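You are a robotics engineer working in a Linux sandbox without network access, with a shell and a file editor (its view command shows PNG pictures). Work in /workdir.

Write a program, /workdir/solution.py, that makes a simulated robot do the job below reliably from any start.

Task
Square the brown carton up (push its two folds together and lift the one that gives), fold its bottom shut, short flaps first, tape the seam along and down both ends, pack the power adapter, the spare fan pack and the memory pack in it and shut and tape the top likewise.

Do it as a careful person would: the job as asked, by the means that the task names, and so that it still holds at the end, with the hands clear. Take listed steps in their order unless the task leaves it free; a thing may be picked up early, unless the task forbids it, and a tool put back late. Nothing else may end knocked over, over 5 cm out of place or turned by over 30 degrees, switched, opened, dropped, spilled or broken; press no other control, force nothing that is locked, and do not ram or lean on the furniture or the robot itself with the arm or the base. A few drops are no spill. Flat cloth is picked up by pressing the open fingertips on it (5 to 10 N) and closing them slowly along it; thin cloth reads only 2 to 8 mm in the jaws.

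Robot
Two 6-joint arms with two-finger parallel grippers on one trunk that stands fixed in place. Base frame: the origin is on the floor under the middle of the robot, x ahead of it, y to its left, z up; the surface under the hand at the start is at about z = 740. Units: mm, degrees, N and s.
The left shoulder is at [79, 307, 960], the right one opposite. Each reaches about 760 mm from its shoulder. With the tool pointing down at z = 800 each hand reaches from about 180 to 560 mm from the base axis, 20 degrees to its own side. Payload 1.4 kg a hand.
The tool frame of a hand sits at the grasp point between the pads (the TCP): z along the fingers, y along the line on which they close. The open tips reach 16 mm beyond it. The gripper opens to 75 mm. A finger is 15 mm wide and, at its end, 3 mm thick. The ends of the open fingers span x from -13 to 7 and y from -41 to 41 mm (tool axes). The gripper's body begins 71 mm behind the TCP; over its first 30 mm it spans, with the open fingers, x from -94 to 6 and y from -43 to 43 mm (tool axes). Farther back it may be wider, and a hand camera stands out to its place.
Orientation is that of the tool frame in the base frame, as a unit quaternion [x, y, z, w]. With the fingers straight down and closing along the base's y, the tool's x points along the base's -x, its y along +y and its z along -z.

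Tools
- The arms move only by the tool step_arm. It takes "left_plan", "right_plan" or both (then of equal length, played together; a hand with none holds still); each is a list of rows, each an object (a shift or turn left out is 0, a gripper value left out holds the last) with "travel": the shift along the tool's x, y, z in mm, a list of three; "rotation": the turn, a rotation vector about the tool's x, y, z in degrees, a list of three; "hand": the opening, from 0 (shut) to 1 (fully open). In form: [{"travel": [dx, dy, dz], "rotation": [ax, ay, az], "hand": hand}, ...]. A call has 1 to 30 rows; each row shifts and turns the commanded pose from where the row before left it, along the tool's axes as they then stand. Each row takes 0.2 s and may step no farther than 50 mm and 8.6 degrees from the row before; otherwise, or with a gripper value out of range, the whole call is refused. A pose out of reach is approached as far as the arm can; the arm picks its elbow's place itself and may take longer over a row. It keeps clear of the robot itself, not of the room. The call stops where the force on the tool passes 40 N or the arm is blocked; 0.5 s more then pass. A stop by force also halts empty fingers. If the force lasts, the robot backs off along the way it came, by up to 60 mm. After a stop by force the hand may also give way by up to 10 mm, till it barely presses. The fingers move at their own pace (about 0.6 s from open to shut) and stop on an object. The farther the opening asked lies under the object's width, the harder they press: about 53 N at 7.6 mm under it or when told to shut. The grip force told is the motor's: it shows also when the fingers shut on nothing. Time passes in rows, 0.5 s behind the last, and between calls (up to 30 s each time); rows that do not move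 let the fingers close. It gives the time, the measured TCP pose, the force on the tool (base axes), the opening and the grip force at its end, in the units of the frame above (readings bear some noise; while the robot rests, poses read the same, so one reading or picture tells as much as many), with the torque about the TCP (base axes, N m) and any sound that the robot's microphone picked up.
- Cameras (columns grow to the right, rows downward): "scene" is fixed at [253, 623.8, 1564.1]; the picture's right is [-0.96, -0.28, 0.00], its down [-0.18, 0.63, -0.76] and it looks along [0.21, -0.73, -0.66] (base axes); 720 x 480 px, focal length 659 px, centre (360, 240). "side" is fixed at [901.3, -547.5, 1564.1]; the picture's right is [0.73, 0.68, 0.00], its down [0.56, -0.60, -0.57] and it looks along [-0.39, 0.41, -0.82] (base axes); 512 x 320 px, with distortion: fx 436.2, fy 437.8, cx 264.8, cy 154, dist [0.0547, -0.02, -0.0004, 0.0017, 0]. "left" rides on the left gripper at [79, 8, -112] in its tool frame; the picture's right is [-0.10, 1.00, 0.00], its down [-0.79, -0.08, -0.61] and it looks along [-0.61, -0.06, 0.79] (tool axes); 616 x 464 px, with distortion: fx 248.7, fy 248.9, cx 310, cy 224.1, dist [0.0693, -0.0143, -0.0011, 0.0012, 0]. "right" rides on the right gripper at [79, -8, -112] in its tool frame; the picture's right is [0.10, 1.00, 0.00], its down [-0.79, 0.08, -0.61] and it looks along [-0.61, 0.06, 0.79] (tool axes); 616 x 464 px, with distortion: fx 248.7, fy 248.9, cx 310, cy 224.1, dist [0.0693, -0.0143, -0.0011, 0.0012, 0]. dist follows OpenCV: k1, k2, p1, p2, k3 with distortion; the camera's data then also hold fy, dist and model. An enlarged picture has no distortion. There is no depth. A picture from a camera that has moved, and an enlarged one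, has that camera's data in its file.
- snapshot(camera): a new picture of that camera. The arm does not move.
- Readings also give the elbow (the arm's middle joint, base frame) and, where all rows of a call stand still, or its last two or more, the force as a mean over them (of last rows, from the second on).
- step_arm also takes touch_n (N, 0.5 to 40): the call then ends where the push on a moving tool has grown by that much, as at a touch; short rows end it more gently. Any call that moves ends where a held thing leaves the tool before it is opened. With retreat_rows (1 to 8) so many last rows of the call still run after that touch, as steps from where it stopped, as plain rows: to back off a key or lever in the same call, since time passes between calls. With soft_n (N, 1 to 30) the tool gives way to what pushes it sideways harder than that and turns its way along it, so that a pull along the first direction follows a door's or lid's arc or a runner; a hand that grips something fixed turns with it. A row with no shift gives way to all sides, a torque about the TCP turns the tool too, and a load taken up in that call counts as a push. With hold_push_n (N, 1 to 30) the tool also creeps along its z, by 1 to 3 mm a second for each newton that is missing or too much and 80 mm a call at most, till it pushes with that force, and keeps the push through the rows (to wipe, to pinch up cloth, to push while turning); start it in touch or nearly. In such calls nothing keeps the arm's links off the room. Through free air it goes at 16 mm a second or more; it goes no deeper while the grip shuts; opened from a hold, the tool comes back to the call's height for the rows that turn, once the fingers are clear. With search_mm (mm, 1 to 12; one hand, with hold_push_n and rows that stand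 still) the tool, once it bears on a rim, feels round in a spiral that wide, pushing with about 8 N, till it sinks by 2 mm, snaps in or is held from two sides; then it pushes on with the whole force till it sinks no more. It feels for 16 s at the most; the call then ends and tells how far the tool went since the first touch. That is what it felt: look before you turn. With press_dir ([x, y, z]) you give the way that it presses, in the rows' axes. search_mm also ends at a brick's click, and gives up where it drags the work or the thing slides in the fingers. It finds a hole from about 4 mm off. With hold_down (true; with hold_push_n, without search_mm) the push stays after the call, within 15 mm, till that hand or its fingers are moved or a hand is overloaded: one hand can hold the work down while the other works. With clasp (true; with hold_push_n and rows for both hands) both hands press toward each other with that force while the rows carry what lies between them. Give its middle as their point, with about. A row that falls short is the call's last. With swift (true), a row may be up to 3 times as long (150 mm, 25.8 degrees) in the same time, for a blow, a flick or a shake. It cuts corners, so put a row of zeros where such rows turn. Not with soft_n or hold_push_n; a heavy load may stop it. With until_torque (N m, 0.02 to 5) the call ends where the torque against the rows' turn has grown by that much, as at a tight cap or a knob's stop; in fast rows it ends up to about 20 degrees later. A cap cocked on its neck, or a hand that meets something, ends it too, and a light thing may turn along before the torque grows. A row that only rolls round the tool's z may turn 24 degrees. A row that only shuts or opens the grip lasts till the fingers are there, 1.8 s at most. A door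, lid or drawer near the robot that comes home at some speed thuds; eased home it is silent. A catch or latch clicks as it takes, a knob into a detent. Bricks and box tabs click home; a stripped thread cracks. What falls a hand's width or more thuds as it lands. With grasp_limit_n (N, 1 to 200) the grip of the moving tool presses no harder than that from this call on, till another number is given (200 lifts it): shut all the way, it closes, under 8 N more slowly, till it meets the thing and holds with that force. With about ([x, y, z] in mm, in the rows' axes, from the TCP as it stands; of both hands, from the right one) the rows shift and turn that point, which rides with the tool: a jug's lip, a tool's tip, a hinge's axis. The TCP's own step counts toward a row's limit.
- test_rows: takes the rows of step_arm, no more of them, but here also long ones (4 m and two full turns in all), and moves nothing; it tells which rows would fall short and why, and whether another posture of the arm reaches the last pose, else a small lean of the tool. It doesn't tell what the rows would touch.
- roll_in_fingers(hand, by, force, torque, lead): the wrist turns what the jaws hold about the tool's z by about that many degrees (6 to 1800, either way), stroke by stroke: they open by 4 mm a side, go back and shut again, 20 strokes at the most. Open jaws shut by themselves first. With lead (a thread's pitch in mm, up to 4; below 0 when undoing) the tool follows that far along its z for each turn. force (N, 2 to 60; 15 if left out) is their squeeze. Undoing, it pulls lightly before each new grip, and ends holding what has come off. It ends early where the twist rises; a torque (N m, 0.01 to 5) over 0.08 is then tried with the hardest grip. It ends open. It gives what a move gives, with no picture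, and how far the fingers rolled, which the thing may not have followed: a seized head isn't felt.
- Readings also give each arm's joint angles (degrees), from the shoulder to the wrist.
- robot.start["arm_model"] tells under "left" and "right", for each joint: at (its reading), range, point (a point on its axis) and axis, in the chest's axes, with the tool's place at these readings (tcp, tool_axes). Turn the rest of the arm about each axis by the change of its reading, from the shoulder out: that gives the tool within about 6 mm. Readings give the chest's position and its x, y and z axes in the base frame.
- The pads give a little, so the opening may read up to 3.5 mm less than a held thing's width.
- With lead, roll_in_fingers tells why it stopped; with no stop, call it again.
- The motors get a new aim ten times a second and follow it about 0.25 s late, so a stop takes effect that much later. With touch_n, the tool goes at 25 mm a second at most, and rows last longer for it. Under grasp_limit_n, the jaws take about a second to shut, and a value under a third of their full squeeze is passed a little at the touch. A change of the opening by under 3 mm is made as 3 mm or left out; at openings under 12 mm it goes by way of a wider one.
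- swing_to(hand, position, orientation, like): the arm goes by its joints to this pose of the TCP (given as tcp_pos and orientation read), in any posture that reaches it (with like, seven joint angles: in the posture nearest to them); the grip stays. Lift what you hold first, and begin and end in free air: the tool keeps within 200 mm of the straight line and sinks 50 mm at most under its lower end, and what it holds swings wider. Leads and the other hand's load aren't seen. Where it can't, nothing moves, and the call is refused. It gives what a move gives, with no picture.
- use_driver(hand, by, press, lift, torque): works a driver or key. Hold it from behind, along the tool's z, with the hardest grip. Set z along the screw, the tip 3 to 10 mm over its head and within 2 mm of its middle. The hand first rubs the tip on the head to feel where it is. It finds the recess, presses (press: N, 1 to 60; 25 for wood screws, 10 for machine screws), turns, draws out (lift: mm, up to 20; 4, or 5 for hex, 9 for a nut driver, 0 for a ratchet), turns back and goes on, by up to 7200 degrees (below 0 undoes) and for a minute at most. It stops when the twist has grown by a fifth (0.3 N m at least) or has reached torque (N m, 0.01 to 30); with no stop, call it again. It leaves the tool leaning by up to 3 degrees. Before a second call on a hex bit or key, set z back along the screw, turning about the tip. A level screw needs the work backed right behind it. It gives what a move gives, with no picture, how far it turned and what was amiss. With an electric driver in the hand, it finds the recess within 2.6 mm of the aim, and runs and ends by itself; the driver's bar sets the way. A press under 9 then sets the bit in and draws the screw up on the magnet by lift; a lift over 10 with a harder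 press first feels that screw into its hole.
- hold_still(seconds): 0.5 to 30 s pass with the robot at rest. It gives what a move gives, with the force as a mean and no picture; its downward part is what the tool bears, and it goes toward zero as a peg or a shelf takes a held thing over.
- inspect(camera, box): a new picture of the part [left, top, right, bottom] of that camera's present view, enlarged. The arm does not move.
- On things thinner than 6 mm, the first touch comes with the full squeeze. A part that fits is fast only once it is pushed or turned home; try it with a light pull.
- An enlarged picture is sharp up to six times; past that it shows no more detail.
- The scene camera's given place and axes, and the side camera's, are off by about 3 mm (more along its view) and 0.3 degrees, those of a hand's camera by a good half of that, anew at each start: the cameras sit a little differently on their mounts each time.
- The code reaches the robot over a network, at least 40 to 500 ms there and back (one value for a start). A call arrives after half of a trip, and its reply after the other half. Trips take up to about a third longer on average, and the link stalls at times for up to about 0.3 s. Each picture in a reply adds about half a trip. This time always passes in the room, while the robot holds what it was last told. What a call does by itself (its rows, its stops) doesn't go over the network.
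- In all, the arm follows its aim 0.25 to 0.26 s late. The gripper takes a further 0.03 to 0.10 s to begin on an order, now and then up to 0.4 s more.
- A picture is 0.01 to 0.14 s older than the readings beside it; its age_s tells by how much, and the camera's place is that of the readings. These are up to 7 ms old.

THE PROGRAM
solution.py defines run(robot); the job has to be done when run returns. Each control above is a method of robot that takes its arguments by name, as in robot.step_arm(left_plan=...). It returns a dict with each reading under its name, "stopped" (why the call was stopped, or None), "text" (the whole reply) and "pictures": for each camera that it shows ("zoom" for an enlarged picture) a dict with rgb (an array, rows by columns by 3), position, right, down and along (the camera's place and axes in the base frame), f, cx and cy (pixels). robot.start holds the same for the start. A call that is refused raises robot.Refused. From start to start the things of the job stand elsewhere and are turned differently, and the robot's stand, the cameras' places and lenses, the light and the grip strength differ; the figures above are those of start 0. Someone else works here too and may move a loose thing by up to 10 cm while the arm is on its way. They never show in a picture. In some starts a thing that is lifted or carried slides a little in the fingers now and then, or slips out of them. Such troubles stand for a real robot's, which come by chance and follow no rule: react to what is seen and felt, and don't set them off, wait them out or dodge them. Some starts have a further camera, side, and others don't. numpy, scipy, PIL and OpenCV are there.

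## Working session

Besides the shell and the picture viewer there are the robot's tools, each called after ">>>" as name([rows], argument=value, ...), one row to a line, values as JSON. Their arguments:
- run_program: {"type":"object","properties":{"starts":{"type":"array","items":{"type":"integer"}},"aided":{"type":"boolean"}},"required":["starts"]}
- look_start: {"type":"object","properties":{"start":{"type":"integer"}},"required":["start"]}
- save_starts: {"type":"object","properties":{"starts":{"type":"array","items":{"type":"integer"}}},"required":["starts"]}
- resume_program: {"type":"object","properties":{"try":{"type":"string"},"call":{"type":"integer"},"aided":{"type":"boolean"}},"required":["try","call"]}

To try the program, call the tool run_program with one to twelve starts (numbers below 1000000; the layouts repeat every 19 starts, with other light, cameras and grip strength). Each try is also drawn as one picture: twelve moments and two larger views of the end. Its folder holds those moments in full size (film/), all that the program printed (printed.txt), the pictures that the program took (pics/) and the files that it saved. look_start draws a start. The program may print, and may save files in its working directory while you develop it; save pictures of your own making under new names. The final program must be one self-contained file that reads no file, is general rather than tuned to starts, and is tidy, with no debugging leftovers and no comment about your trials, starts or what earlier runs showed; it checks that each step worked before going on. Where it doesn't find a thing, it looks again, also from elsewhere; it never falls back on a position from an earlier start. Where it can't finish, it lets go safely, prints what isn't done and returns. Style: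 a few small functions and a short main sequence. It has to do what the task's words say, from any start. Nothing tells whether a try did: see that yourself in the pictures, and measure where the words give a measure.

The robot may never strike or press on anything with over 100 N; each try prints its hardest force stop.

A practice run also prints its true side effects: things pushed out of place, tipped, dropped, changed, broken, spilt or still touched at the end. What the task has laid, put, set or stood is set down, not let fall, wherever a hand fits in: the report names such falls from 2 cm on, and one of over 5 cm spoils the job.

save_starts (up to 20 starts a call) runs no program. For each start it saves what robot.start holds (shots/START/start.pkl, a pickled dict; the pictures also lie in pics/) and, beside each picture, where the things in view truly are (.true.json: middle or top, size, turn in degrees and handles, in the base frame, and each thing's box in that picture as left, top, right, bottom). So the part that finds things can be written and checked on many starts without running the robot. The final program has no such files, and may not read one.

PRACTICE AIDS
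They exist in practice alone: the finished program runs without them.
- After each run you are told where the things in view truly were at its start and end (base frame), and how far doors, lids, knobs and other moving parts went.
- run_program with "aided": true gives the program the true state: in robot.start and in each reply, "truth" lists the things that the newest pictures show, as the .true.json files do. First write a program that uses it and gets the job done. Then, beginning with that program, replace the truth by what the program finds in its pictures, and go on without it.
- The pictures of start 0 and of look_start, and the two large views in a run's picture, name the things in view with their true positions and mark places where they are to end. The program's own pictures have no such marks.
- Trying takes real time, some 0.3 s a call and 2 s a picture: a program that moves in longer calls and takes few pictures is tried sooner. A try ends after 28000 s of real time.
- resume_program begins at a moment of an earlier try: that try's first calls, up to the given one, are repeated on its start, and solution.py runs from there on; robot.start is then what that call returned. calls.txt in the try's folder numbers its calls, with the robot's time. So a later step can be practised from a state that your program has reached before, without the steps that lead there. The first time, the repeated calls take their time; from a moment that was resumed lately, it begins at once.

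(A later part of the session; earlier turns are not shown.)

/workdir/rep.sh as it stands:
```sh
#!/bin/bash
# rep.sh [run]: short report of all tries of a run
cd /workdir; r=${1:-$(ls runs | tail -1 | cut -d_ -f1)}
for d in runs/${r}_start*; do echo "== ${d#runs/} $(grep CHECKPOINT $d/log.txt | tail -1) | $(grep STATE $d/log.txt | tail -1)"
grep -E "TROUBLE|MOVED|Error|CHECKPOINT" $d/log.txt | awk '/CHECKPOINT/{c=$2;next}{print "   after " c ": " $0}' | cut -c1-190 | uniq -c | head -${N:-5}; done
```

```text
truly, parts that move: brown carton left bottom flap turns from 90 (shut) to 0 (open) degrees: 0 at the start, 0 to 171.8 on the way, 89.8 at the end; brown carton front bottom flap turns from 90 (shut) to 0 (open) degrees: 0 at the start, -1.1 to 90.4 on the way, 90 at the end; brown carton left wall turns from 90 (shut) to 0 (open) degrees: 2 at the start, 2 to 135 on the way, 87.6 at the end; brown carton back bottom flap turns from 90 (shut) to 0 (open) degrees: 0 at the start, -12.9 to 90.3 on the way, 90 at the end; brown carton back wall turns from 90 (shut) to 0 (open) degrees: 178 at the start, 45 to 178 on the way, 92.4 at the end; brown carton right bottom flap turns from 90 (shut) to 0 (open) degrees: -0 at the start, -0 to 101 on the way, 89.7 at the end; brown carton left top flap turns from 90 (shut) to 0 (open) degrees: 0 at the start, 0 to 172 on the way, 92.3 at the end; brown carton front top flap turns from 90 (shut) to 0 (open) degrees: 0 at the start, -9.9 to 90.3 on the way, 90.3 at the end

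start 184: the program ran to its end; ended at 1096 s after 489 calls; force stops 0; side effects: none; picture: runs/119_start184/film.png
truly, at the start (base frame, mm): brown carton middle [468.0, -108.0, 750.0], turned -90.0 degrees; power adapter middle [545.0, 80.0, 763.0], turned 82.0 degrees; brown carton inside top [428.0, -108.0, 826.0], turned -90.0 degrees; spare fan pack middle [398.0, 91.0, 761.0], turned -164.0 degrees; memory pack middle [461.0, 189.0, 758.0], turned 108.0 degrees; brown carton front bottom flap middle [384.0, -108.0, 750.0], turned to 0.0 degrees (shut 90.0, open 0.0); brown carton left bottom flap middle [388.0, -73.0, 756.0], turned to 0.0 degrees (shut 90.0, open 0.0); brown carton back bottom flap middle [384.0, -258.0, 759.0], turned to 0.0 degrees (shut 90.0, open 0.0); brown carton right bottom flap middle [387.0, -293.0, 752.0], turned to -0.0 degrees (shut 90.0, open 0.0); brown carton left wall middle [468.0, -73.0, 756.0], turned to 2.0 degrees (shut 90.0, open 0.0); brown carton back wall middle [467.0, -258.0, 759.0], turned to 178.0 degrees (shut 90.0, open 0.0); grey work board middle [498.0, -183.0, 744.0], turned -90.0 degrees; brown carton right wall middle [467.0, -293.0, 752.0], turned to 2.0 degrees (shut 90.0, open 0.0); brown carton left top flap middle [548.0, -73.0, 756.0], turned to 0.0 degrees (shut 90.0, open 0.0); brown carton front top flap middle [552.0, -108.0, 750.0], turned to 0.0 degrees (shut 90.0, open 0.0); brown carton back top flap middle [551.0, -258.0, 759.0], turned to 0.0 degrees (shut 90.0, open 0.0)
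truly, at the end (base frame, mm): brown carton middle [485.0, -65.0, 795.0], turned -48.0 degrees; power adapter middle [428.0, -179.0, 770.0], turned 43.0 degrees; brown carton inside top [428.0, -117.0, 756.0], turned -48.0 degrees; spare fan pack middle [496.0, -143.0, 768.0], turned -137.0 degrees; memory pack middle [485.0, -146.0, 791.0], turned 41.0 degrees; brown carton back wall middle [376.0, -173.0, 795.0], turned to 92.6 degrees (shut 90.0, open 0.0); brown carton back top flap middle [404.0, -147.0, 841.0], turned to 90.3 degrees (shut 90.0, open 0.0); red tape gun middle [496.0, -498.0, 777.0], turned 5.0 degrees; brown carton right top flap middle [479.0, -175.0, 837.0], turned to 90.0 degrees (shut 90.0, open 0.0); brown carton right wall middle [506.0, -202.0, 795.0], turned to 87.4 degrees (shut 90.0, open 0.0); brown carton back bottom flap middle [404.0, -147.0, 750.0], turned to 90.0 degrees (shut 90.0, open 0.0); brown carton front top flap middle [457.0, -91.0, 841.0], turned to 90.3 degrees (shut 90.0, open 0.0); brown carton left top flap middle [382.0, -63.0, 834.0], turned to 94.7 degrees (shut 90.0, open 0.0); grey work board middle [498.0, -184.0, 744.0], turned -90.0 degrees; brown carton left wall middle [356.0, -36.0, 795.0], turned to 87.4 degrees (shut 90.0, open 0.0); brown carton left bottom flap middle [382.0, -63.0, 757.0], turned to 95.4 degrees (shut 90.0, open 0.0)
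truly, parts that move: brown carton front bottom flap turns from 90 (shut) to 0 (open) degrees: 0 at the start, -1 to 90.5 on the way, 90 at the end; brown carton left bottom flap turns from 90 (shut) to 0 (open) degrees: 0 at the start, 0 to 172 on the way, 95.4 at the end; brown carton back bottom flap turns from 90 (shut) to 0 (open) degrees: 0 at the start, -13.5 to 90.3 on the way, 90 at the end; brown carton right bottom flap turns from 90 (shut) to 0 (open) degrees: -0 at the start, -0 to 98.2 on the way, 89.7 at the end; brown carton left wall turns from 90 (shut) to 0 (open) degrees: 2 at the start, 2 to 135 on the way, 87.4 at the end; brown carton back wall turns from 90 (shut) to 0 (open) degrees: 178 at the start, 45 to 178 on the way, 92.6 at the end; brown carton right wall turns from 90 (shut) to 0 (open) degrees: 2 at the start, 2 to 135 on the way, 87.4 at the end; brown carton left top flap turns from 90 (shut) to 0 (open) degrees: 0 at the start, 0 to 172 on the way, 94.7 at the end
Trouble: a move was stopped: out of reach.

start 185: the program ran to its end; ended at 1187 s after 508 calls; force stops 0; side effects: none; picture: runs/119_start185/film.png
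truly, at the start (base frame, mm): brown carton middle [480.0, -155.0, 750.0], turned -90.0 degrees; power adapter middle [550.0, 10.0, 763.0], turned 119.0 degrees; brown carton inside top [440.0, -155.0, 826.0], turned -90.0 degrees; spare fan pack middle [359.0, 22.0, 761.0], turned 127.0 degrees; memory pack middle [514.0, 159.0, 758.0], turned -58.0 degrees; brown carton front bottom flap middle [396.0, -155.0, 750.0], turned to 0.0 degrees (shut 90.0, open 0.0); brown carton left bottom flap middle [400.0, -120.0, 756.0], turned to 0.0 degrees (shut 90.0, open 0.0); brown carton back bottom flap middle [396.0, -305.0, 759.0], turned to 0.0 degrees (shut 90.0, open 0.0); brown carton right bottom flap middle [400.0, -340.0, 752.0], turned to -0.0 degrees (shut 90.0, open 0.0); brown carton left wall middle [480.0, -120.0, 756.0], turned to 2.0 degrees (shut 90.0, open 0.0); brown carton back wall middle [480.0, -305.0, 759.0], turned to 178.0 degrees (shut 90.0, open 0.0); grey work board middle [510.0, -230.0, 744.0], turned -90.0 degrees; brown carton right wall middle [480.0, -340.0, 752.0], turned to 2.0 degrees (shut 90.0, open 0.0); brown carton front top flap middle [564.0, -155.0, 750.0], turned to 0.0 degrees (shut 90.0, open 0.0); brown carton left top flap middle [560.0, -120.0, 756.0], turned to 0.0 degrees (shut 90.0, open 0.0); brown carton back top flap middle [564.0, -305.0, 759.0], turned to 0.0 degrees (shut 90.0, open 0.0)
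truly, at the end (base frame, mm): brown carton middle [500.0, -61.0, 795.0], turned -48.0 degrees; power adapter middle [437.0, -172.0, 770.0], turned 43.0 degrees; brown carton inside top [443.0, -112.0, 756.0], turned -48.0 degrees; spare fan pack middle [508.0, -132.0, 768.0], turned 42.0 degrees; memory pack middle [494.0, -136.0, 791.0], turned -139.0 degrees; brown carton back wall middle [387.0, -165.0, 795.0], turned to 90.2 degrees (shut 90.0, open 0.0); brown carton back top flap middle [415.0, -139.0, 841.0], turned to 90.2 degrees (shut 90.0, open 0.0); brown carton right top flap middle [493.0, -167.0, 837.0], turned to 90.0 degrees (shut 90.0, open 0.0); red tape gun middle [511.0, -543.0, 777.0], turned 5.0 degrees; brown carton right wall middle [518.0, -195.0, 795.0], turned to 89.8 degrees (shut 90.0, open 0.0); grey work board middle [511.0, -231.0, 744.0], turned -90.0 degrees; brown carton back bottom flap middle [415.0, -139.0, 750.0], turned to 90.0 degrees (shut 90.0, open 0.0); brown carton left top flap middle [394.0, -58.0, 834.0], turned to 95.3 degrees (shut 90.0, open 0.0); brown carton front top flap middle [472.0, -86.0, 841.0], turned to 90.3 degrees (shut 90.0, open 0.0); brown carton left wall middle [368.0, -30.0, 795.0], turned to 89.8 degrees (shut 90.0, open 0.0); brown carton left bottom flap middle [394.0, -58.0, 753.0], turned to 89.7 degrees (shut 90.0, open 0.0)
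truly, parts that move: brown carton front bottom flap turns from 90 (shut) to 0 (open) degrees: 0 at the start, -4.5 to 90.4 on the way, 90 at the end; brown carton left bottom flap turns from 90 (shut) to 0 (open) degrees: 0 at the start, 0 to 172 on the way, 89.7 at the end; brown carton back bottom flap turns from 90 (shut) to 0 (open) degrees: 0 at the start, -12.8 to 90.3 on the way, 90 at the end; brown carton right bottom flap turns from 90 (shut) to 0 (open) degrees: -0 at the start, -0 to 97.8 on the way, 89.7 at the end; brown carton left wall turns from 90 (shut) to 0 (open) degrees: 2 at the start, 2 to 135 on the way, 89.8 at the end; brown carton back wall turns from 90 (shut) to 0 (open) degrees: 178 at the start, 45 to 178 on the way, 90.2 at the end; brown carton right wall turns from 90 (shut) to 0 (open) degrees: 2 at the start, 2 to 135 on the way, 89.8 at the end; brown carton front top flap turns from 90 (shut) to 0 (open) degrees: 0 at the start, -10.8 to 90.3 on the way, 90.3 at the end

start 186: the program ran to its end; ended at 1342 s after 589 calls; force stops 0; side effects: none; picture: runs/119_start186/film.png
truly, at the start (base frame, mm): brown carton middle [375.0, -129.0, 750.0], turned -90.0 degrees; power adapter middle [526.0, 106.0, 763.0], turned -71.0 degrees; brown carton inside top [335.0, -129.0, 826.0], turned -90.0 degrees; spare fan pack middle [302.0, 67.0, 761.0], turned -155.0 degrees; memory pack middle [420.0, 240.0, 757.0], turned -104.0 degrees; brown carton left bottom flap middle [295.0, -94.0, 756.0], turned to 0.0 degrees (shut 90.0, open 0.0); brown carton front bottom flap middle [291.0, -129.0, 750.0], turned to 0.0 degrees (shut 90.0, open 0.0); brown carton left wall middle [375.0, -94.0, 756.0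], turned to 2.0 degrees (shut 90.0, open 0.0); brown carton back bottom flap middle [292.0, -279.0, 759.0], turned to 0.0 degrees (shut 90.0, open 0.0); grey work board middle [405.0, -204.0, 744.0], turned -90.0 degrees; brown carton back wall middle [375.0, -279.0, 759.0], turned to 178.0 degrees (shut 90.0, open 0.0); brown carton left top flap middle [455.0, -93.0, 756.0], turned to 0.0 degrees (shut 90.0, open 0.0); brown carton front top flap middle [459.0, -128.0, 750.0], turned to 0.0 degrees (shut 90.0, open 0.0); brown carton right bottom flap middle [296.0, -314.0, 752.0], turned to -0.0 degrees (shut 90.0, open 0.0); brown carton right wall middle [375.0, -314.0, 752.0], turned to 2.0 degrees (shut 90.0, open 0.0); brown carton back top flap middle [459.0, -278.0, 759.0], turned to 0.0 degrees (shut 90.0, open 0.0)
truly, at the end (base frame, mm): brown carton middle [480.0, -67.0, 795.0], turned -48.0 degrees; power adapter middle [421.0, -185.0, 770.0], turned -136.0 degrees; brown carton inside top [423.0, -118.0, 756.0], turned -48.0 degrees; spare fan pack middle [489.0, -145.0, 768.0], turned -138.0 degrees; memory pack middle [479.0, -150.0, 791.0], turned -138.0 degrees; red tape gun middle [401.0, -511.0, 777.0], turned 6.0 degrees; brown carton back wall middle [370.0, -174.0, 795.0], turned to 92.4 degrees (shut 90.0, open 0.0); brown carton back top flap middle [398.0, -148.0, 841.0], turned to 90.3 degrees (shut 90.0, open 0.0); brown carton right top flap middle [473.0, -176.0, 837.0], turned to 90.0 degrees (shut 90.0, open 0.0); grey work board middle [406.0, -204.0, 744.0], turned -90.0 degrees; brown carton right wall middle [499.0, -203.0, 795.0], turned to 87.6 degrees (shut 90.0, open 0.0); brown carton back bottom flap middle [398.0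, -148.0, 750.0], turned to 90.0 degrees (shut 90.0, open 0.0); brown carton front top flap middle [451.0, -92.0, 841.0], turned to 90.3 degrees (shut 90.0, open 0.0); brown carton left top flap middle [376.0, -65.0, 834.0], turned to 95.3 degrees (shut 90.0, open 0.0); brown carton left wall middle [349.0, -37.0, 795.0], turned to 87.6 degrees (shut 90.0, open 0.0); brown carton left bottom flap middle [376.0, -65.0, 753.0], turned to 89.7 degrees (shut 90.0, open 0.0)
truly, parts that move: brown carton left bottom flap turns from 90 (shut) to 0 (open) degrees: 0 at the start, 0 to 172 on the way, 89.7 at the end; brown carton front bottom flap turns from 90 (shut) to 0 (open) degrees: 0 at the start, -4.1 to 90.4 on the way, 90 at the end; brown carton left wall turns from 90 (shut) to 0 (open) degrees: 2 at the start, 2 to 135 on the way, 87.6 at the end; brown carton back bottom flap turns from 90 (shut) to 0 (open) degrees: 0 at the start, -13.8 to 90.3 on the way, 90 at the end; brown carton back wall turns from 90 (shut) to 0 (open) degrees: 178 at the start, 45 to 178 on the way, 92.4 at the end; brown carton left top flap turns from 90 (shut) to 0 (open) degrees: 0 at the start, 0 to 172 on the way, 95.3 at the end; brown carton front top flap turns from 90 (shut) to 0 (open) degrees: 0 at the start, -10.3 to 90.3 on the way, 90.3 at the end; brown carton right bottom flap turns from 90 (shut) to 0 (open) degrees: -0 at the start, -0 to 97.8 on the way, 89.7 at the end
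Trouble: the carton is not found.
Trouble: the memory pack slipped out of the left hand.

start 187: the program ran to its end; ended at 1353 s after 597 calls; force stops 0; side effects: none; picture: runs/119_start187/film.png
truly, at the start (base frame, mm): power adapter middle [643.0, 33.0, 763.0], turned -86.0 degrees; brown carton inside top [490.0, -125.0, 826.0], turned -95.0 degrees; spare fan pack middle [667.0, 137.0, 761.0], turned 150.0 degrees; memory pack middle [549.0, 171.0, 758.0], turned -50.0 degrees; brown carton back bottom flap middle [432.0, -270.0, 759.0], turned to 0.0 degrees (shut 90.0, open 0.0); brown carton front bottom flap middle [445.0, -121.0, 750.0], turned to 0.0 degrees (shut 90.0, open 0.0); brown carton right bottom flap middle [432.0, -305.0, 752.0], turned to -0.0 degrees (shut 90.0, open 0.0); brown carton left bottom flap middle [453.0, -86.0, 756.0], turned to 0.0 degrees (shut 90.0, open 0.0); brown carton back wall middle [515.0, -278.0, 759.0], turned to 178.0 degrees (shut 90.0, open 0.0); brown carton right wall middle [512.0, -313.0, 752.0], turned to 2.0 degrees (shut 90.0, open 0.0); brown carton left wall middle [532.0, -93.0, 756.0], turned to 2.0 degrees (shut 90.0, open 0.0); grey work board middle [554.0, -230.0, 744.0], turned -89.0 degrees; brown carton back top flap middle [599.0, -285.0, 759.0], turned to 0.0 degrees (shut 90.0, open 0.0); brown carton right top flap middle [592.0, -320.0, 752.0], turned to -0.0 degrees (shut 90.0, open 0.0); brown carton front top flap middle [612.0, -136.0, 750.0], turned to 0.0 degrees (shut 90.0, open 0.0); brown carton left top flap middle [612.0, -101.0, 756.0], turned to 0.0 degrees (shut 90.0, open 0.0)
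truly, at the end (base frame, mm): brown carton middle [542.0, -35.0, 795.0], turned -48.0 degrees; power adapter middle [484.0, -151.0, 770.0], turned -137.0 degrees; brown carton inside top [484.0, -86.0, 756.0], turned -48.0 degrees; spare fan pack middle [552.0, -112.0, 768.0], turned 42.0 degrees; memory pack middle [538.0, -116.0, 791.0], turned 42.0 degrees; brown carton back wall middle [430.0, -141.0, 795.0], turned to 92.0 degrees (shut 90.0, open 0.0); brown carton back top flap middle [459.0, -115.0, 841.0], turned to 90.3 degrees (shut 90.0, open 0.0); brown carton right top flap middle [534.0, -144.0, 837.0], turned to 90.0 degrees (shut 90.0, open 0.0); red tape gun middle [554.0, -543.0, 777.0], turned 6.0 degrees; grey work board middle [555.0, -231.0, 744.0], turned -89.0 degrees; brown carton right wall middle [560.0, -172.0, 795.0], turned to 88.0 degrees (shut 90.0, open 0.0); brown carton back bottom flap middle [459.0, -115.0, 750.0], turned to 90.0 degrees (shut 90.0, open 0.0); brown carton left top flap middle [438.0, -32.0, 836.0], turned to 92.1 degrees (shut 90.0, open 0.0); brown carton front top flap middle [513.0, -60.0, 841.0], turned to 90.3 degrees (shut 90.0, open 0.0)
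truly, parts that move: brown carton back bottom flap turns from 90 (shut) to 0 (open) degrees: 0 at the start, -11.9 to 90.3 on the way, 90 at the end; brown carton front bottom flap turns from 90 (shut) to 0 (open) degrees: 0 at the start, -3 to 90.5 on the way, 90 at the end; brown carton right bottom flap turns from 90 (shut) to 0 (open) degrees: -0 at the start, -0 to 103.6 on the way, 89.7 at the end; brown carton left bottom flap turns from 90 (shut) to 0 (open) degrees: 0 at the start, 0 to 171 on the way, 92.4 at the end; brown carton back wall turns from 90 (shut) to 0 (open) degrees: 178 at the start, 45 to 178 on the way, 92 at the end; brown carton right wall turns from 90 (shut) to 0 (open) degrees: 2 at the start, 2 to 135 on the way, 88 at the end; brown carton left wall turns from 90 (shut) to 0 (open) degrees: 2 at the start, 2 to 135 on the way, 88 at the end; brown carton back top flap turns from 90 (shut) to 0 (open) degrees: 0 at the start, 0 to 90.5 on the way, 90.3 at the end
Trouble: the tape gun slipped out of the right hand.

start 188: the program ran to its end; ended at 1424 s after 602 calls; force stops 0; side effects: none; picture: runs/119_start188/film.png
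truly, at the start (base frame, mm): brown carton middle [380.0, -155.0, 750.0], turned -90.0 degrees; power adapter middle [521.0, 80.0, 763.0], turned 72.0 degrees; brown carton inside top [340.0, -155.0, 826.0], turned -90.0 degrees; spare fan pack middle [333.0, 8.0, 761.0], turned -106.0 degrees; memory pack middle [347.0, 149.0, 758.0], turned 93.0 degrees; brown carton front bottom flap middle [296.0, -155.0, 750.0], turned to 0.0 degrees (shut 90.0, open 0.0); brown carton back bottom flap middle [296.0, -305.0, 759.0], turned to 0.0 degrees (shut 90.0, open 0.0); brown carton left bottom flap middle [300.0, -120.0, 756.0], turned to 0.0 degrees (shut 90.0, open 0.0); brown carton back wall middle [380.0, -305.0, 759.0], turned to 178.0 degrees (shut 90.0, open 0.0); brown carton left wall middle [380.0, -120.0, 756.0], turned to 2.0 degrees (shut 90.0, open 0.0); grey work board middle [410.0, -230.0, 744.0], turned -90.0 degrees; brown carton front top flap middle [464.0, -155.0, 750.0], turned to 0.0 degrees (shut 90.0, open 0.0); brown carton left top flap middle [460.0, -120.0, 756.0], turned to 0.0 degrees (shut 90.0, open 0.0); brown carton back top flap middle [464.0, -305.0, 759.0], turned to 0.0 degrees (shut 90.0, open 0.0); red tape gun middle [406.0, -538.0, 777.0], turned 6.0 degrees; carton leaflet middle [750.0, -181.0, 873.0], turned -84.0 degrees
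truly, at the end (base frame, mm): brown carton middle [477.0, -67.0, 795.0], turned -48.0 degrees; power adapter middle [420.0, -184.0, 770.0], turned 41.0 degrees; brown carton inside top [420.0, -118.0, 756.0], turned -48.0 degrees; spare fan pack middle [486.0, -142.0, 768.0], turned -138.0 degrees; red tape gun middle [403.0, -540.0, 777.0], turned 6.0 degrees; brown carton back wall middle [366.0, -174.0, 795.0], turned to 92.0 degrees (shut 90.0, open 0.0); brown carton back top flap middle [395.0, -148.0, 841.0], turned to 90.2 degrees (shut 90.0, open 0.0); grey work board middle [411.0, -231.0, 744.0], turned -90.0 degrees; brown carton right top flap middle [470.0, -176.0, 837.0], turned to 90.0 degrees (shut 90.0, open 0.0); brown carton right wall middle [497.0, -203.0, 795.0], turned to 88.0 degrees (shut 90.0, open 0.0); brown carton back bottom flap middle [395.0, -148.0, 750.0], turned to 90.0 degrees (shut 90.0, open 0.0); brown carton front top flap middle [449.0, -93.0, 841.0], turned to 90.3 degrees (shut 90.0, open 0.0); brown carton left top flap middle [373.0, -65.0, 834.0], turned to 95.2 degrees (shut 90.0, open 0.0); brown carton left wall middle [347.0, -38.0, 795.0], turned to 88.0 degrees (shut 90.0, open 0.0); brown carton left bottom flap middle [373.0, -65.0, 755.0], turned to 91.6 degrees (shut 90.0, open 0.0); brown carton front bottom flap middle [449.0, -93.0, 750.0], turned to 90.0 degrees (shut 90.0, open 0.0)
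truly, parts that move: brown carton front bottom flap turns from 90 (shut) to 0 (open) degrees: 0 at the start, 0 to 90.5 on the way, 90 at the end; brown carton back bottom flap turns from 90 (shut) to 0 (open) degrees: 0 at the start, -12.8 to 90.3 on the way, 90 at the end; brown carton left bottom flap turns from 90 (shut) to 0 (open) degrees: 0 at the start, 0 to 170.3 on the way, 91.6 at the end; brown carton back wall turns from 90 (shut) to 0 (open) degrees: 178 at the start, 45 to 178 on the way, 92 at the end; brown carton left wall turns from 90 (shut) to 0 (open) degrees: 2 at the start, 2 to 135 on the way, 88 at the end; brown carton front top flap turns from 90 (shut) to 0 (open) degrees: 0 at the start, -8.4 to 90.3 on the way, 90.3 at the end; brown carton left top flap turns from 90 (shut) to 0 (open) degrees: 0 at the start, 0 to 171.1 on the way, 95.2 at the end; brown carton back top flap turns from 90 (shut) to 0 (open) degrees: 0 at the start, 0 to 90.6 on the way, 90.2 at the end
Trouble: the tape gun slipped out of the right hand.
Trouble: the tape gun is not found.

start 189: the program ran to its end; ended at 1127 s after 494 calls; force stops 0; side effects: none; picture: runs/119_start189/film.png
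truly, at the start (base frame, mm): brown carton middle [430.0, -105.0, 750.0], turned -90.0 degrees; power adapter middle [605.0, 129.0, 763.0], turned -88.0 degrees; brown carton inside top [390.0, -105.0, 826.0], turned -90.0 degrees; spare fan pack middle [354.0, 84.0, 761.0], turned -59.0 degrees; memory pack middle [545.0, 238.0, 758.0], turned -17.0 degrees; brown carton front bottom flap middle [346.0, -105.0, 750.0], turned to 0.0 degrees (shut 90.0, open 0.0); brown carton left bottom flap middle [350.0, -70.0, 756.0], turned to 0.0 degrees (shut 90.0, open 0.0); brown carton back bottom flap middle [346.0, -255.0, 759.0], turned to 0.0 degrees (shut 90.0, open 0.0); brown carton left wall middle [430.0, -70.0, 756.0], turned to 2.0 degrees (shut 90.0, open 0.0); brown carton right bottom flap middle [350.0, -290.0, 752.0], turned to -0.0 degrees (shut 90.0, open 0.0); brown carton back wall middle [430.0, -255.0, 759.0], turned to 178.0 degrees (shut 90.0, open 0.0); grey work board middle [460.0, -180.0, 744.0], turned -90.0 degrees; brown carton right wall middle [430.0, -290.0, 752.0], turned to 2.0 degrees (shut 90.0, open 0.0); brown carton left top flap middle [510.0, -70.0, 756.0], turned to 0.0 degrees (shut 90.0, open 0.0); brown carton front top flap middle [514.0, -105.0, 750.0], turned to 0.0 degrees (shut 90.0, open 0.0); brown carton back top flap middle [514.0, -255.0, 759.0], turned to 0.0 degrees (shut 90.0, open 0.0)
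truly, at the end (base frame, mm): brown carton middle [480.0, -71.0, 795.0], turned -48.0 degrees; power adapter middle [419.0, -184.0, 770.0], turned -136.0 degrees; brown carton inside top [423.0, -122.0, 756.0], turned -48.0 degrees; spare fan pack middle [489.0, -149.0, 768.0], turned -138.0 degrees; memory pack middle [475.0, -151.0, 791.0], turned -138.0 degrees; red tape gun middle [459.0, -493.0, 777.0], turned 6.0 degrees; brown carton back wall middle [367.0, -176.0, 795.0], turned to 91.3 degrees (shut 90.0, open 0.0); brown carton back top flap middle [396.0, -151.0, 841.0], turned to 90.2 degrees (shut 90.0, open 0.0); brown carton right top flap middle [472.0, -179.0, 837.0], turned to 90.0 degrees (shut 90.0, open 0.0); brown carton right wall middle [498.0, -207.0, 795.0], turned to 88.7 degrees (shut 90.0, open 0.0); brown carton back bottom flap middle [396.0, -151.0, 750.0], turned to 90.0 degrees (shut 90.0, open 0.0); grey work board middle [461.0, -180.0, 744.0], turned -90.0 degrees; brown carton front top flap middle [451.0, -97.0, 841.0], turned to 90.3 degrees (shut 90.0, open 0.0); brown carton left top flap middle [375.0, -68.0, 834.0], turned to 94.9 degrees (shut 90.0, open 0.0); brown carton left wall middle [349.0, -40.0, 795.0], turned to 88.7 degrees (shut 90.0, open 0.0); brown carton left bottom flap middle [375.0, -68.0, 754.0], turned to 91.2 degrees (shut 90.0, open 0.0)
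truly, parts that move: brown carton front bottom flap turns from 90 (shut) to 0 (open) degrees: 0 at the start, -4.9 to 90.5 on the way, 90 at the end; brown carton left bottom flap turns from 90 (shut) to 0 (open) degrees: 0 at the start, 0 to 172 on the way, 91.2 at the end; brown carton back bottom flap turns from 90 (shut) to 0 (open) degrees: 0 at the start, -12.7 to 90.3 on the way, 90 at the end; brown carton left wall turns from 90 (shut) to 0 (open) degrees: 2 at the start, 2 to 135 on the way, 88.7 at the end; brown carton right bottom flap turns from 90 (shut) to 0 (open) degrees: -0 at the start, -0 to 98.6 on the way, 89.7 at the end; brown carton back wall turns from 90 (shut) to 0 (open) degrees: 178 at the start, 45 to 178 on the way, 91.3 at the end; brown carton right wall turns from 90 (shut) to 0 (open) degrees: 2 at the start, 2 to 135 on the way, 88.7 at the end; brown carton left top flap turns from 90 (shut) to 0 (open) degrees: 0 at the start, 0 to 172 on the way, 94.9 at the end
```

```bash
cd /workdir && N=8 ./rep.sh 119; cat dev/ends.py | head -20; python3 dev/ends.py 119
```

```text
== 119_start169 CHECKPOINT end 493 t 1167.0 | STATE err -1,1,0,0 T -1,95,90,90,90 E -2,90,90,88,86
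== 119_start179 CHECKPOINT end 509 t 1149.7 | STATE err -1,-2,0,0 T 0,?,90,90,? E -1,90,90,91,86
      1    after surveyed: TROUBLE the power adapter slipped out of the left hand < lose_hold put park make_room
== 119_start180 CHECKPOINT end 502 t 1144.2 | STATE err 2,0,0,0 T -1,?,90,90,? E -1,90,90,89,90
== 119_start181 CHECKPOINT end 516 t 1330.5 | STATE err 0,1,1,0 T -1,?,90,90,? E -2,90,90,91,85
== 119_start182 CHECKPOINT end 604 t 1303.9 | STATE err -1,-2,0,0 T -1,90,?,90,90 E -1,90,90,88,86
      1    after room: TROUBLE a move was stopped: out of reach < stay set_down stand_up set_up doing
== 119_start183 CHECKPOINT end 468 t 1235.1 | STATE err -2,-2,0,-1 T -2,?,90,90,90 E -3,90,90,88,89
== 119_start184 CHECKPOINT end 489 t 1095.8 | STATE err 1,-2,-1,-1 T -3,95,90,90,90 E -3,90,90,88,90
      1    after shut: TROUBLE a move was stopped: out of reach < stay let_go put put_back tape
== 119_start185 CHECKPOINT end 508 t 1186.8 | STATE err 1,1,0,0 T 0,?,90,90,90 E 0,90,90,90,90
== 119_start186 CHECKPOINT end 589 t 1341.5 | STATE err -1,-2,0,0 T -2,95,90,90,90 E -3,90,90,90,88
      1    after taped: TROUBLE the carton is not found < find look_over turn_over doing steps
      1    after pack2: MOVED memory pack 420,242,757 -> 479,285,754 in go call 374 376
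      1    after pack2: TROUBLE the memory pack slipped out of the left hand < lose_hold go approach stow pack_in
== 119_start187 CHECKPOINT end 597 t 1353.3 | STATE err 1,-1,0,0 T -2,?,90,90,90 E -2,90,90,90,89
      1    after shut2: TROUBLE the tape gun slipped out of the right hand < lose_hold go approach hold_long_flaps tape
== 119_start188 CHECKPOINT end 602 t 1423.8 | STATE err 1,0,0,0 T -2,95,90,90,90 E -2,90,90,91,89
      1    after shut2: TROUBLE the tape gun slipped out of the right hand < lose_hold go approach hold_long_flaps tape
      1    after shut2: TROUBLE the tape gun is not found < find return_gun take_gun tape doing steps
== 119_start189 CHECKPOINT end 494 t 1127.2 | STATE err -2,1,0,0 T -1,95,90,90,90 E -2,90,90,90,85
import sys,glob,os
from PIL import Image, ImageDraw
ds=sorted(glob.glob(f'/workdir/runs/{sys.argv[1]}_*'))
W,H=400,220
sheet=Image.new('RGB',(4*W,H*((len(ds)+1)//2)))
for k,d in enumerate(ds):
    ps=sorted(glob.glob(d+'/pics/*.png'))
    i=max(j for j,p in enumerate(ps) if p.endswith('left.png'))
    r=max(j for j,p in enumerate(ps[:i]) if p.endswith('right.png'))
    for c,j in enumerate((r,i)):
        im=Image.open(ps[j]).convert('RGB').crop((108,30,508,250))
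        ImageDraw.Draw(im).text((4,4),d[-3:]+' '+os.path.basename(ps[j]),fill=(255,255,0))
        sheet.paste(im,((k%2*2+c)*W,k//2*H))
sheet.save('/workdir/v/a.png')
```

View /workdir/v/a.png

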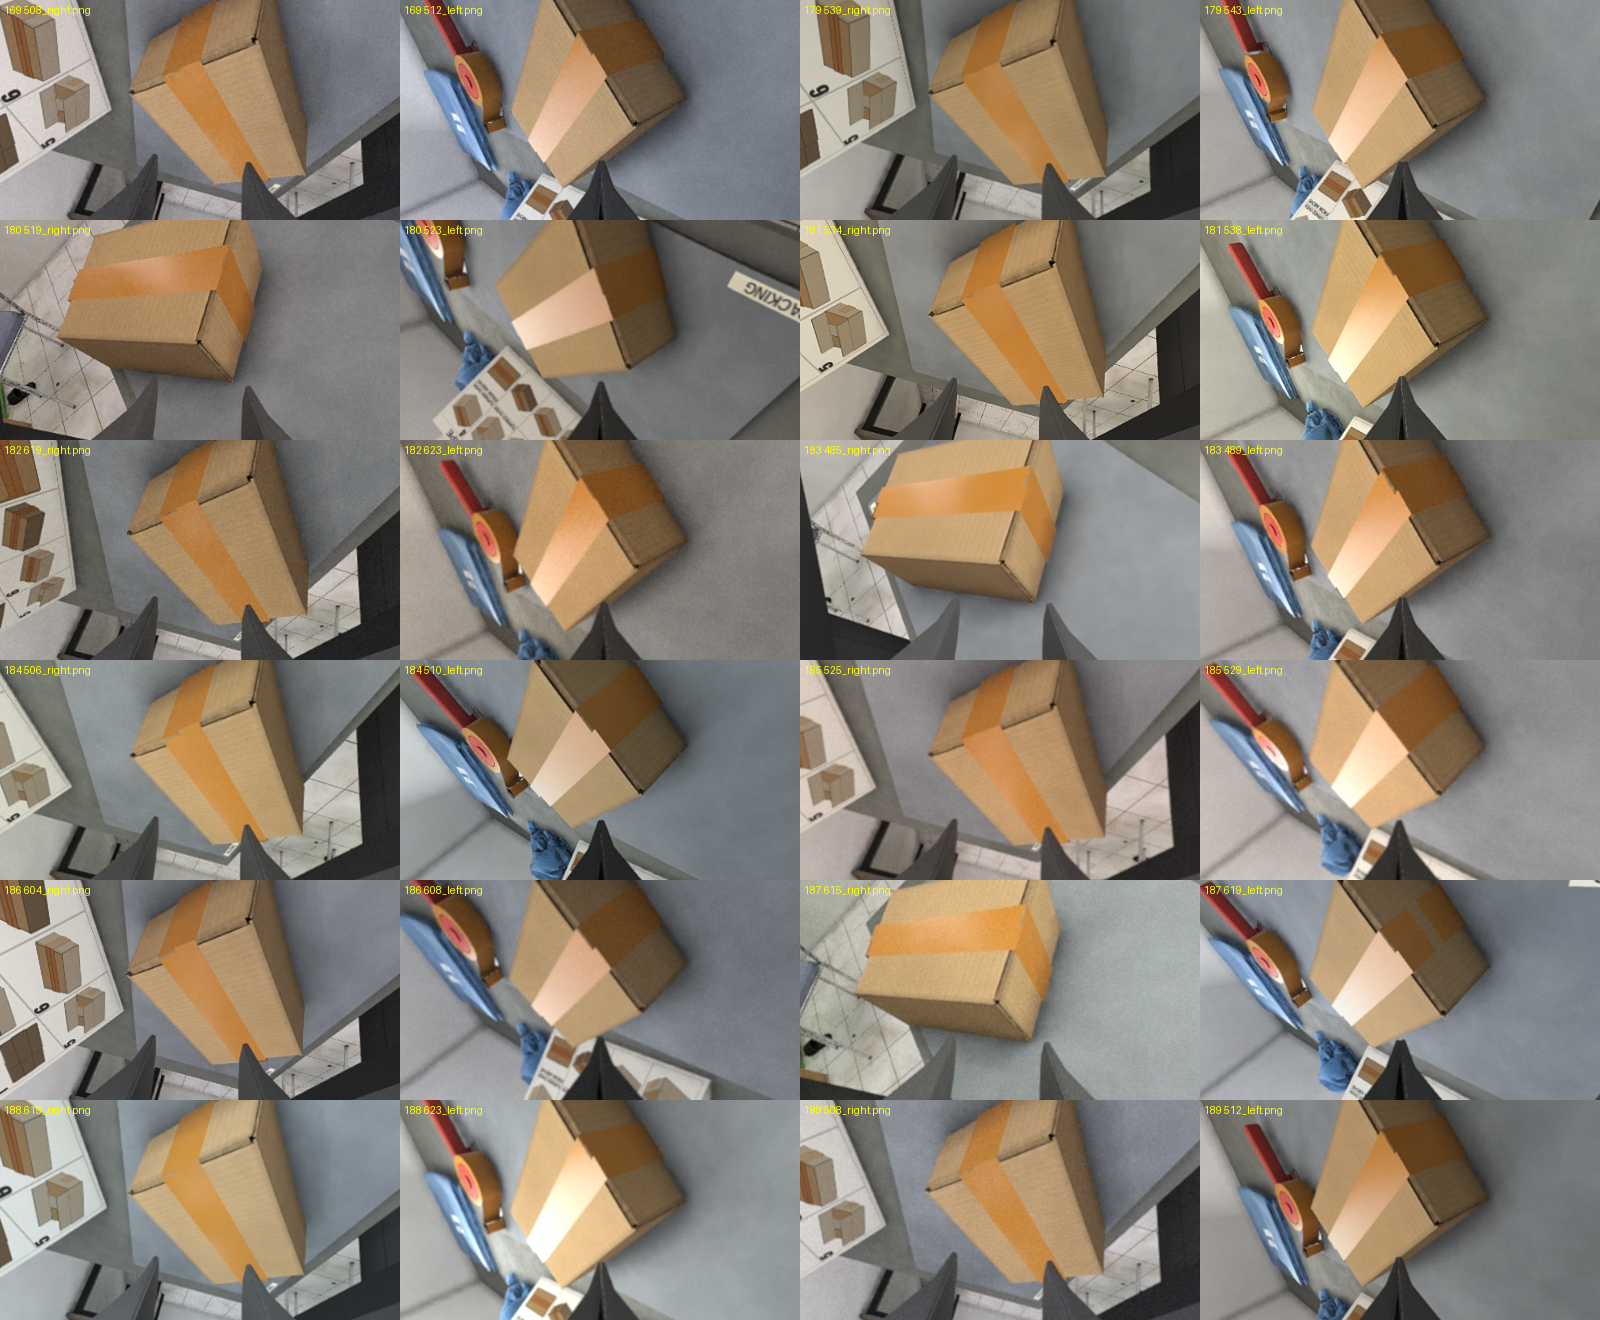

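```bash
cd /workdir && for s in 182 184; do grep -B7 -A7 "TROUBLE a move" runs/119_start$s/log.txt | cut -c1-220; echo; done; grep -B16 -A8 "TROUBLE the carton" runs/119_start186/log.txt | cut -c1-200; echo;  grep -A22 "TROUBLE the tape gun slipped" runs/119_start188/log.txt | cut -c1-200
```

```text
[167] l -3,-95,106 F0,1,-1 w3 | 464,-46,836 y75 t9 11,1,0,0,-19
[169] l -5,-81,108 F1,0,1 w3 | 420,-103,891 y133 t7 11,1,0,0,-7
see73 left carton 0.83/53 d6.1 err -1,-7,30,0 T 11,1,0,0,-7 E 3,1,1,0,0
HOLD carton 0,-3,1 -4,3,1
[171] l -11,-79,108 F1,-1,1 w3 | 422,-105,874 y133 t2 15,1,0,0,-6
[172] l -14,-75,108 F2,0,5 w3 | 425,-107,869 y133 t0 20,1,0,0,-4
      [173] left hand out of reach, approached as far as the arm can: row 1 (row 1: the arm can't take that pose from this posture; short by 0.0 mm and 3.0 degrees)
TROUBLE a move was stopped: out of reach < stay set_down stand_up set_up doing
[173] l -15,-76,109 F0,0,0 w40 | 425,-107,869 y133 t0 20,1,0,0,-4
PRINT Trouble: a move was stopped: out of reach.
[174] l 13,-74,174 F-1,0,-1 w40 | 425,-107,869 y133 t0 20,1,0,0,-4
[175] r -122,298,188 F-1,0,0 | 425,-107,869 y133 t0 20,1,0,0,-4
see74 left carton 0.97/141 d3.4 err 0,-4,-1,0 T 20,1,0,0,-4 E 20,1,1,-2,-3
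STATE err 0,-4,-1,0 T 20,1,0,0,-4 E 20,1,1,-2,-3
CHECKPOINT standing 183 t 358.9

[217] r 164,1,-14 F0,0,-4 w22 | 434,-115,869 y134 t0 3,99,90,90,90
[218] l 72,-115,98 F2,3,-1 | 434,-115,869 y134 t0 3,99,90,90,90
[221] r 176,-10,117 F-1,2,-7 w22 | 434,-115,869 y134 t0 3,99,90,90,90
[224] r -377,103,-66 F-2,0,-4 w22 | 434,-115,869 y134 t0 3,?,90,90,?
[225] r -379,100,-71 F1,0,-2 w22 | 434,-115,869 y134 t0 3,?,90,90,?
[226] r -321,291,-97 F-2,0,0 w22 | 434,-115,869 y134 t0 3,?,90,90,?
      [227] right hand out of reach, approached as far as the arm can: row 1 (row 1: the arm can't take that pose from this posture; short by 0.0 mm and 3.0 degrees)
TROUBLE a move was stopped: out of reach < stay let_go put put_back tape
[227] r -322,289,-97 F0,0,0 w52 | 434,-115,869 y134 t0 3,?,90,90,?
PRINT Trouble: a move was stopped: out of reach.
[228] l 470,-256,188 F-1,1,-2 | 434,-115,869 y134 t0 3,?,90,90,?
[229] r -314,299,-18 F-2,0,-1 w52 | 434,-115,869 y134 t0 3,?,90,90,?
see63 left carton 0.96/115 d3.4 err 2,-1,-1,0 T 3,99,90,90,90 E 3,90,90,85,90
see64 right carton 0.98/125 d3.4 err 0,3,-1,0 T 3,99,90,90,90 E 3,90,90,86,90
RESULT tape_shows True

see91 left carton NO
see92 right carton 0.99/149 d1.3 err 0,1,0,0 T 2,93,90,90,90 E 2,90,90,90,86
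[262] l 116,46,-22 F8,3,0 r -112,48,-22 F-9,2,-1 | 448,-111,833 y111 t9 2,91,90,90,90
[263] l 148,109,-16 F0,-1,-1 r -146,108,-3 F2,-1,-1 | 441,-112,826 y109 t0 2,91,90,90,90
see93 left carton 0.72/101 d6.9 err -4,-11,37,-2 T 2,91,90,90,90 E 2,90,90,89,90
see94 left carton NO
see95 scene carton NO
see96 left carton NO
see97 left carton NO
see98 scene carton NO
see99 left carton NO
see100 left carton NO
see101 scene carton NO
see102 left carton NO
see103 left carton NO
see104 scene carton NO
TROUBLE the carton is not found < find look_over turn_over doing steps
PRINT Trouble: the carton is not found.
[286] l 293,280,-90 F-1,0,0 | 441,-112,826 y109 t0 2,91,90,90,?
[287] r -224,229,-233 F1,-2,-2 | 441,-112,826 y109 t0 2,91,90,90,?
see105 left carton 0.78/108 d3.9 err -31,-18,38,-2 T 2,91,90,90,90 E 3,90,90,89,94
see106 left carton NO
see107 left carton 0.72/96 d4.3 err -37,-17,38,-5 T 2,91,90,90,? E 3,90,90,90,94
see108 scene carton NO
see109 left carton NO

TROUBLE the tape gun slipped out of the right hand < lose_hold go approach hold_long_flaps tape
PRINT Trouble: the tape gun slipped out of the right hand.
[406] l 85,-1,221 F0,0,0 w72 | 420,-117,795 y132 t0 -2,95,89,52,49
[407] r -360,146,309 F-3,-1,1 | 420,-117,795 y132 t0 -2,95,89,52,49
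see113 left carton 0.93/111 d1.8 err 0,-1,0,0 T -2,95,89,52,49 E -2,92,85,52,46
see114 right tape gun NO
see115 right tape gun NO
see116 scene tape gun NO
see117 right tape gun NO
see118 right tape gun 0.88/78 d5.1 err -2,-2,4 -0.4 tilt 3/3 h -3,-2,6 g0
see119 scene tape gun NO
see120 right tape gun NO
see121 right tape gun 0.70/49 d11.5 err -3,4,5 -0.4 tilt 6/3 h -5,5,0 g1
see122 scene tape gun NO
see123 right tape gun NO
see124 right tape gun NO
see125 scene tape gun NO
TROUBLE the tape gun is not found < find return_gun take_gun tape doing steps
PRINT Trouble: the tape gun is not found.
[439] l 471,-250,259 F0,1,-1 w72 | 420,-117,795 y132 t0 -2,95,89,52,49
[440] r 187,56,302 F0,1,-2 | 420,-117,795 y132 t0 -2,95,89,52,49
see126 left carton 0.95/152 d1.3 err 0,-2,0,0 T -2,95,89,52,49 E -2,92,85,52,49
see127 right tape gun 0.86/105 d3.4 err -1,0,5 -0.2 tilt 1/3 h -2,1,6 g0
```

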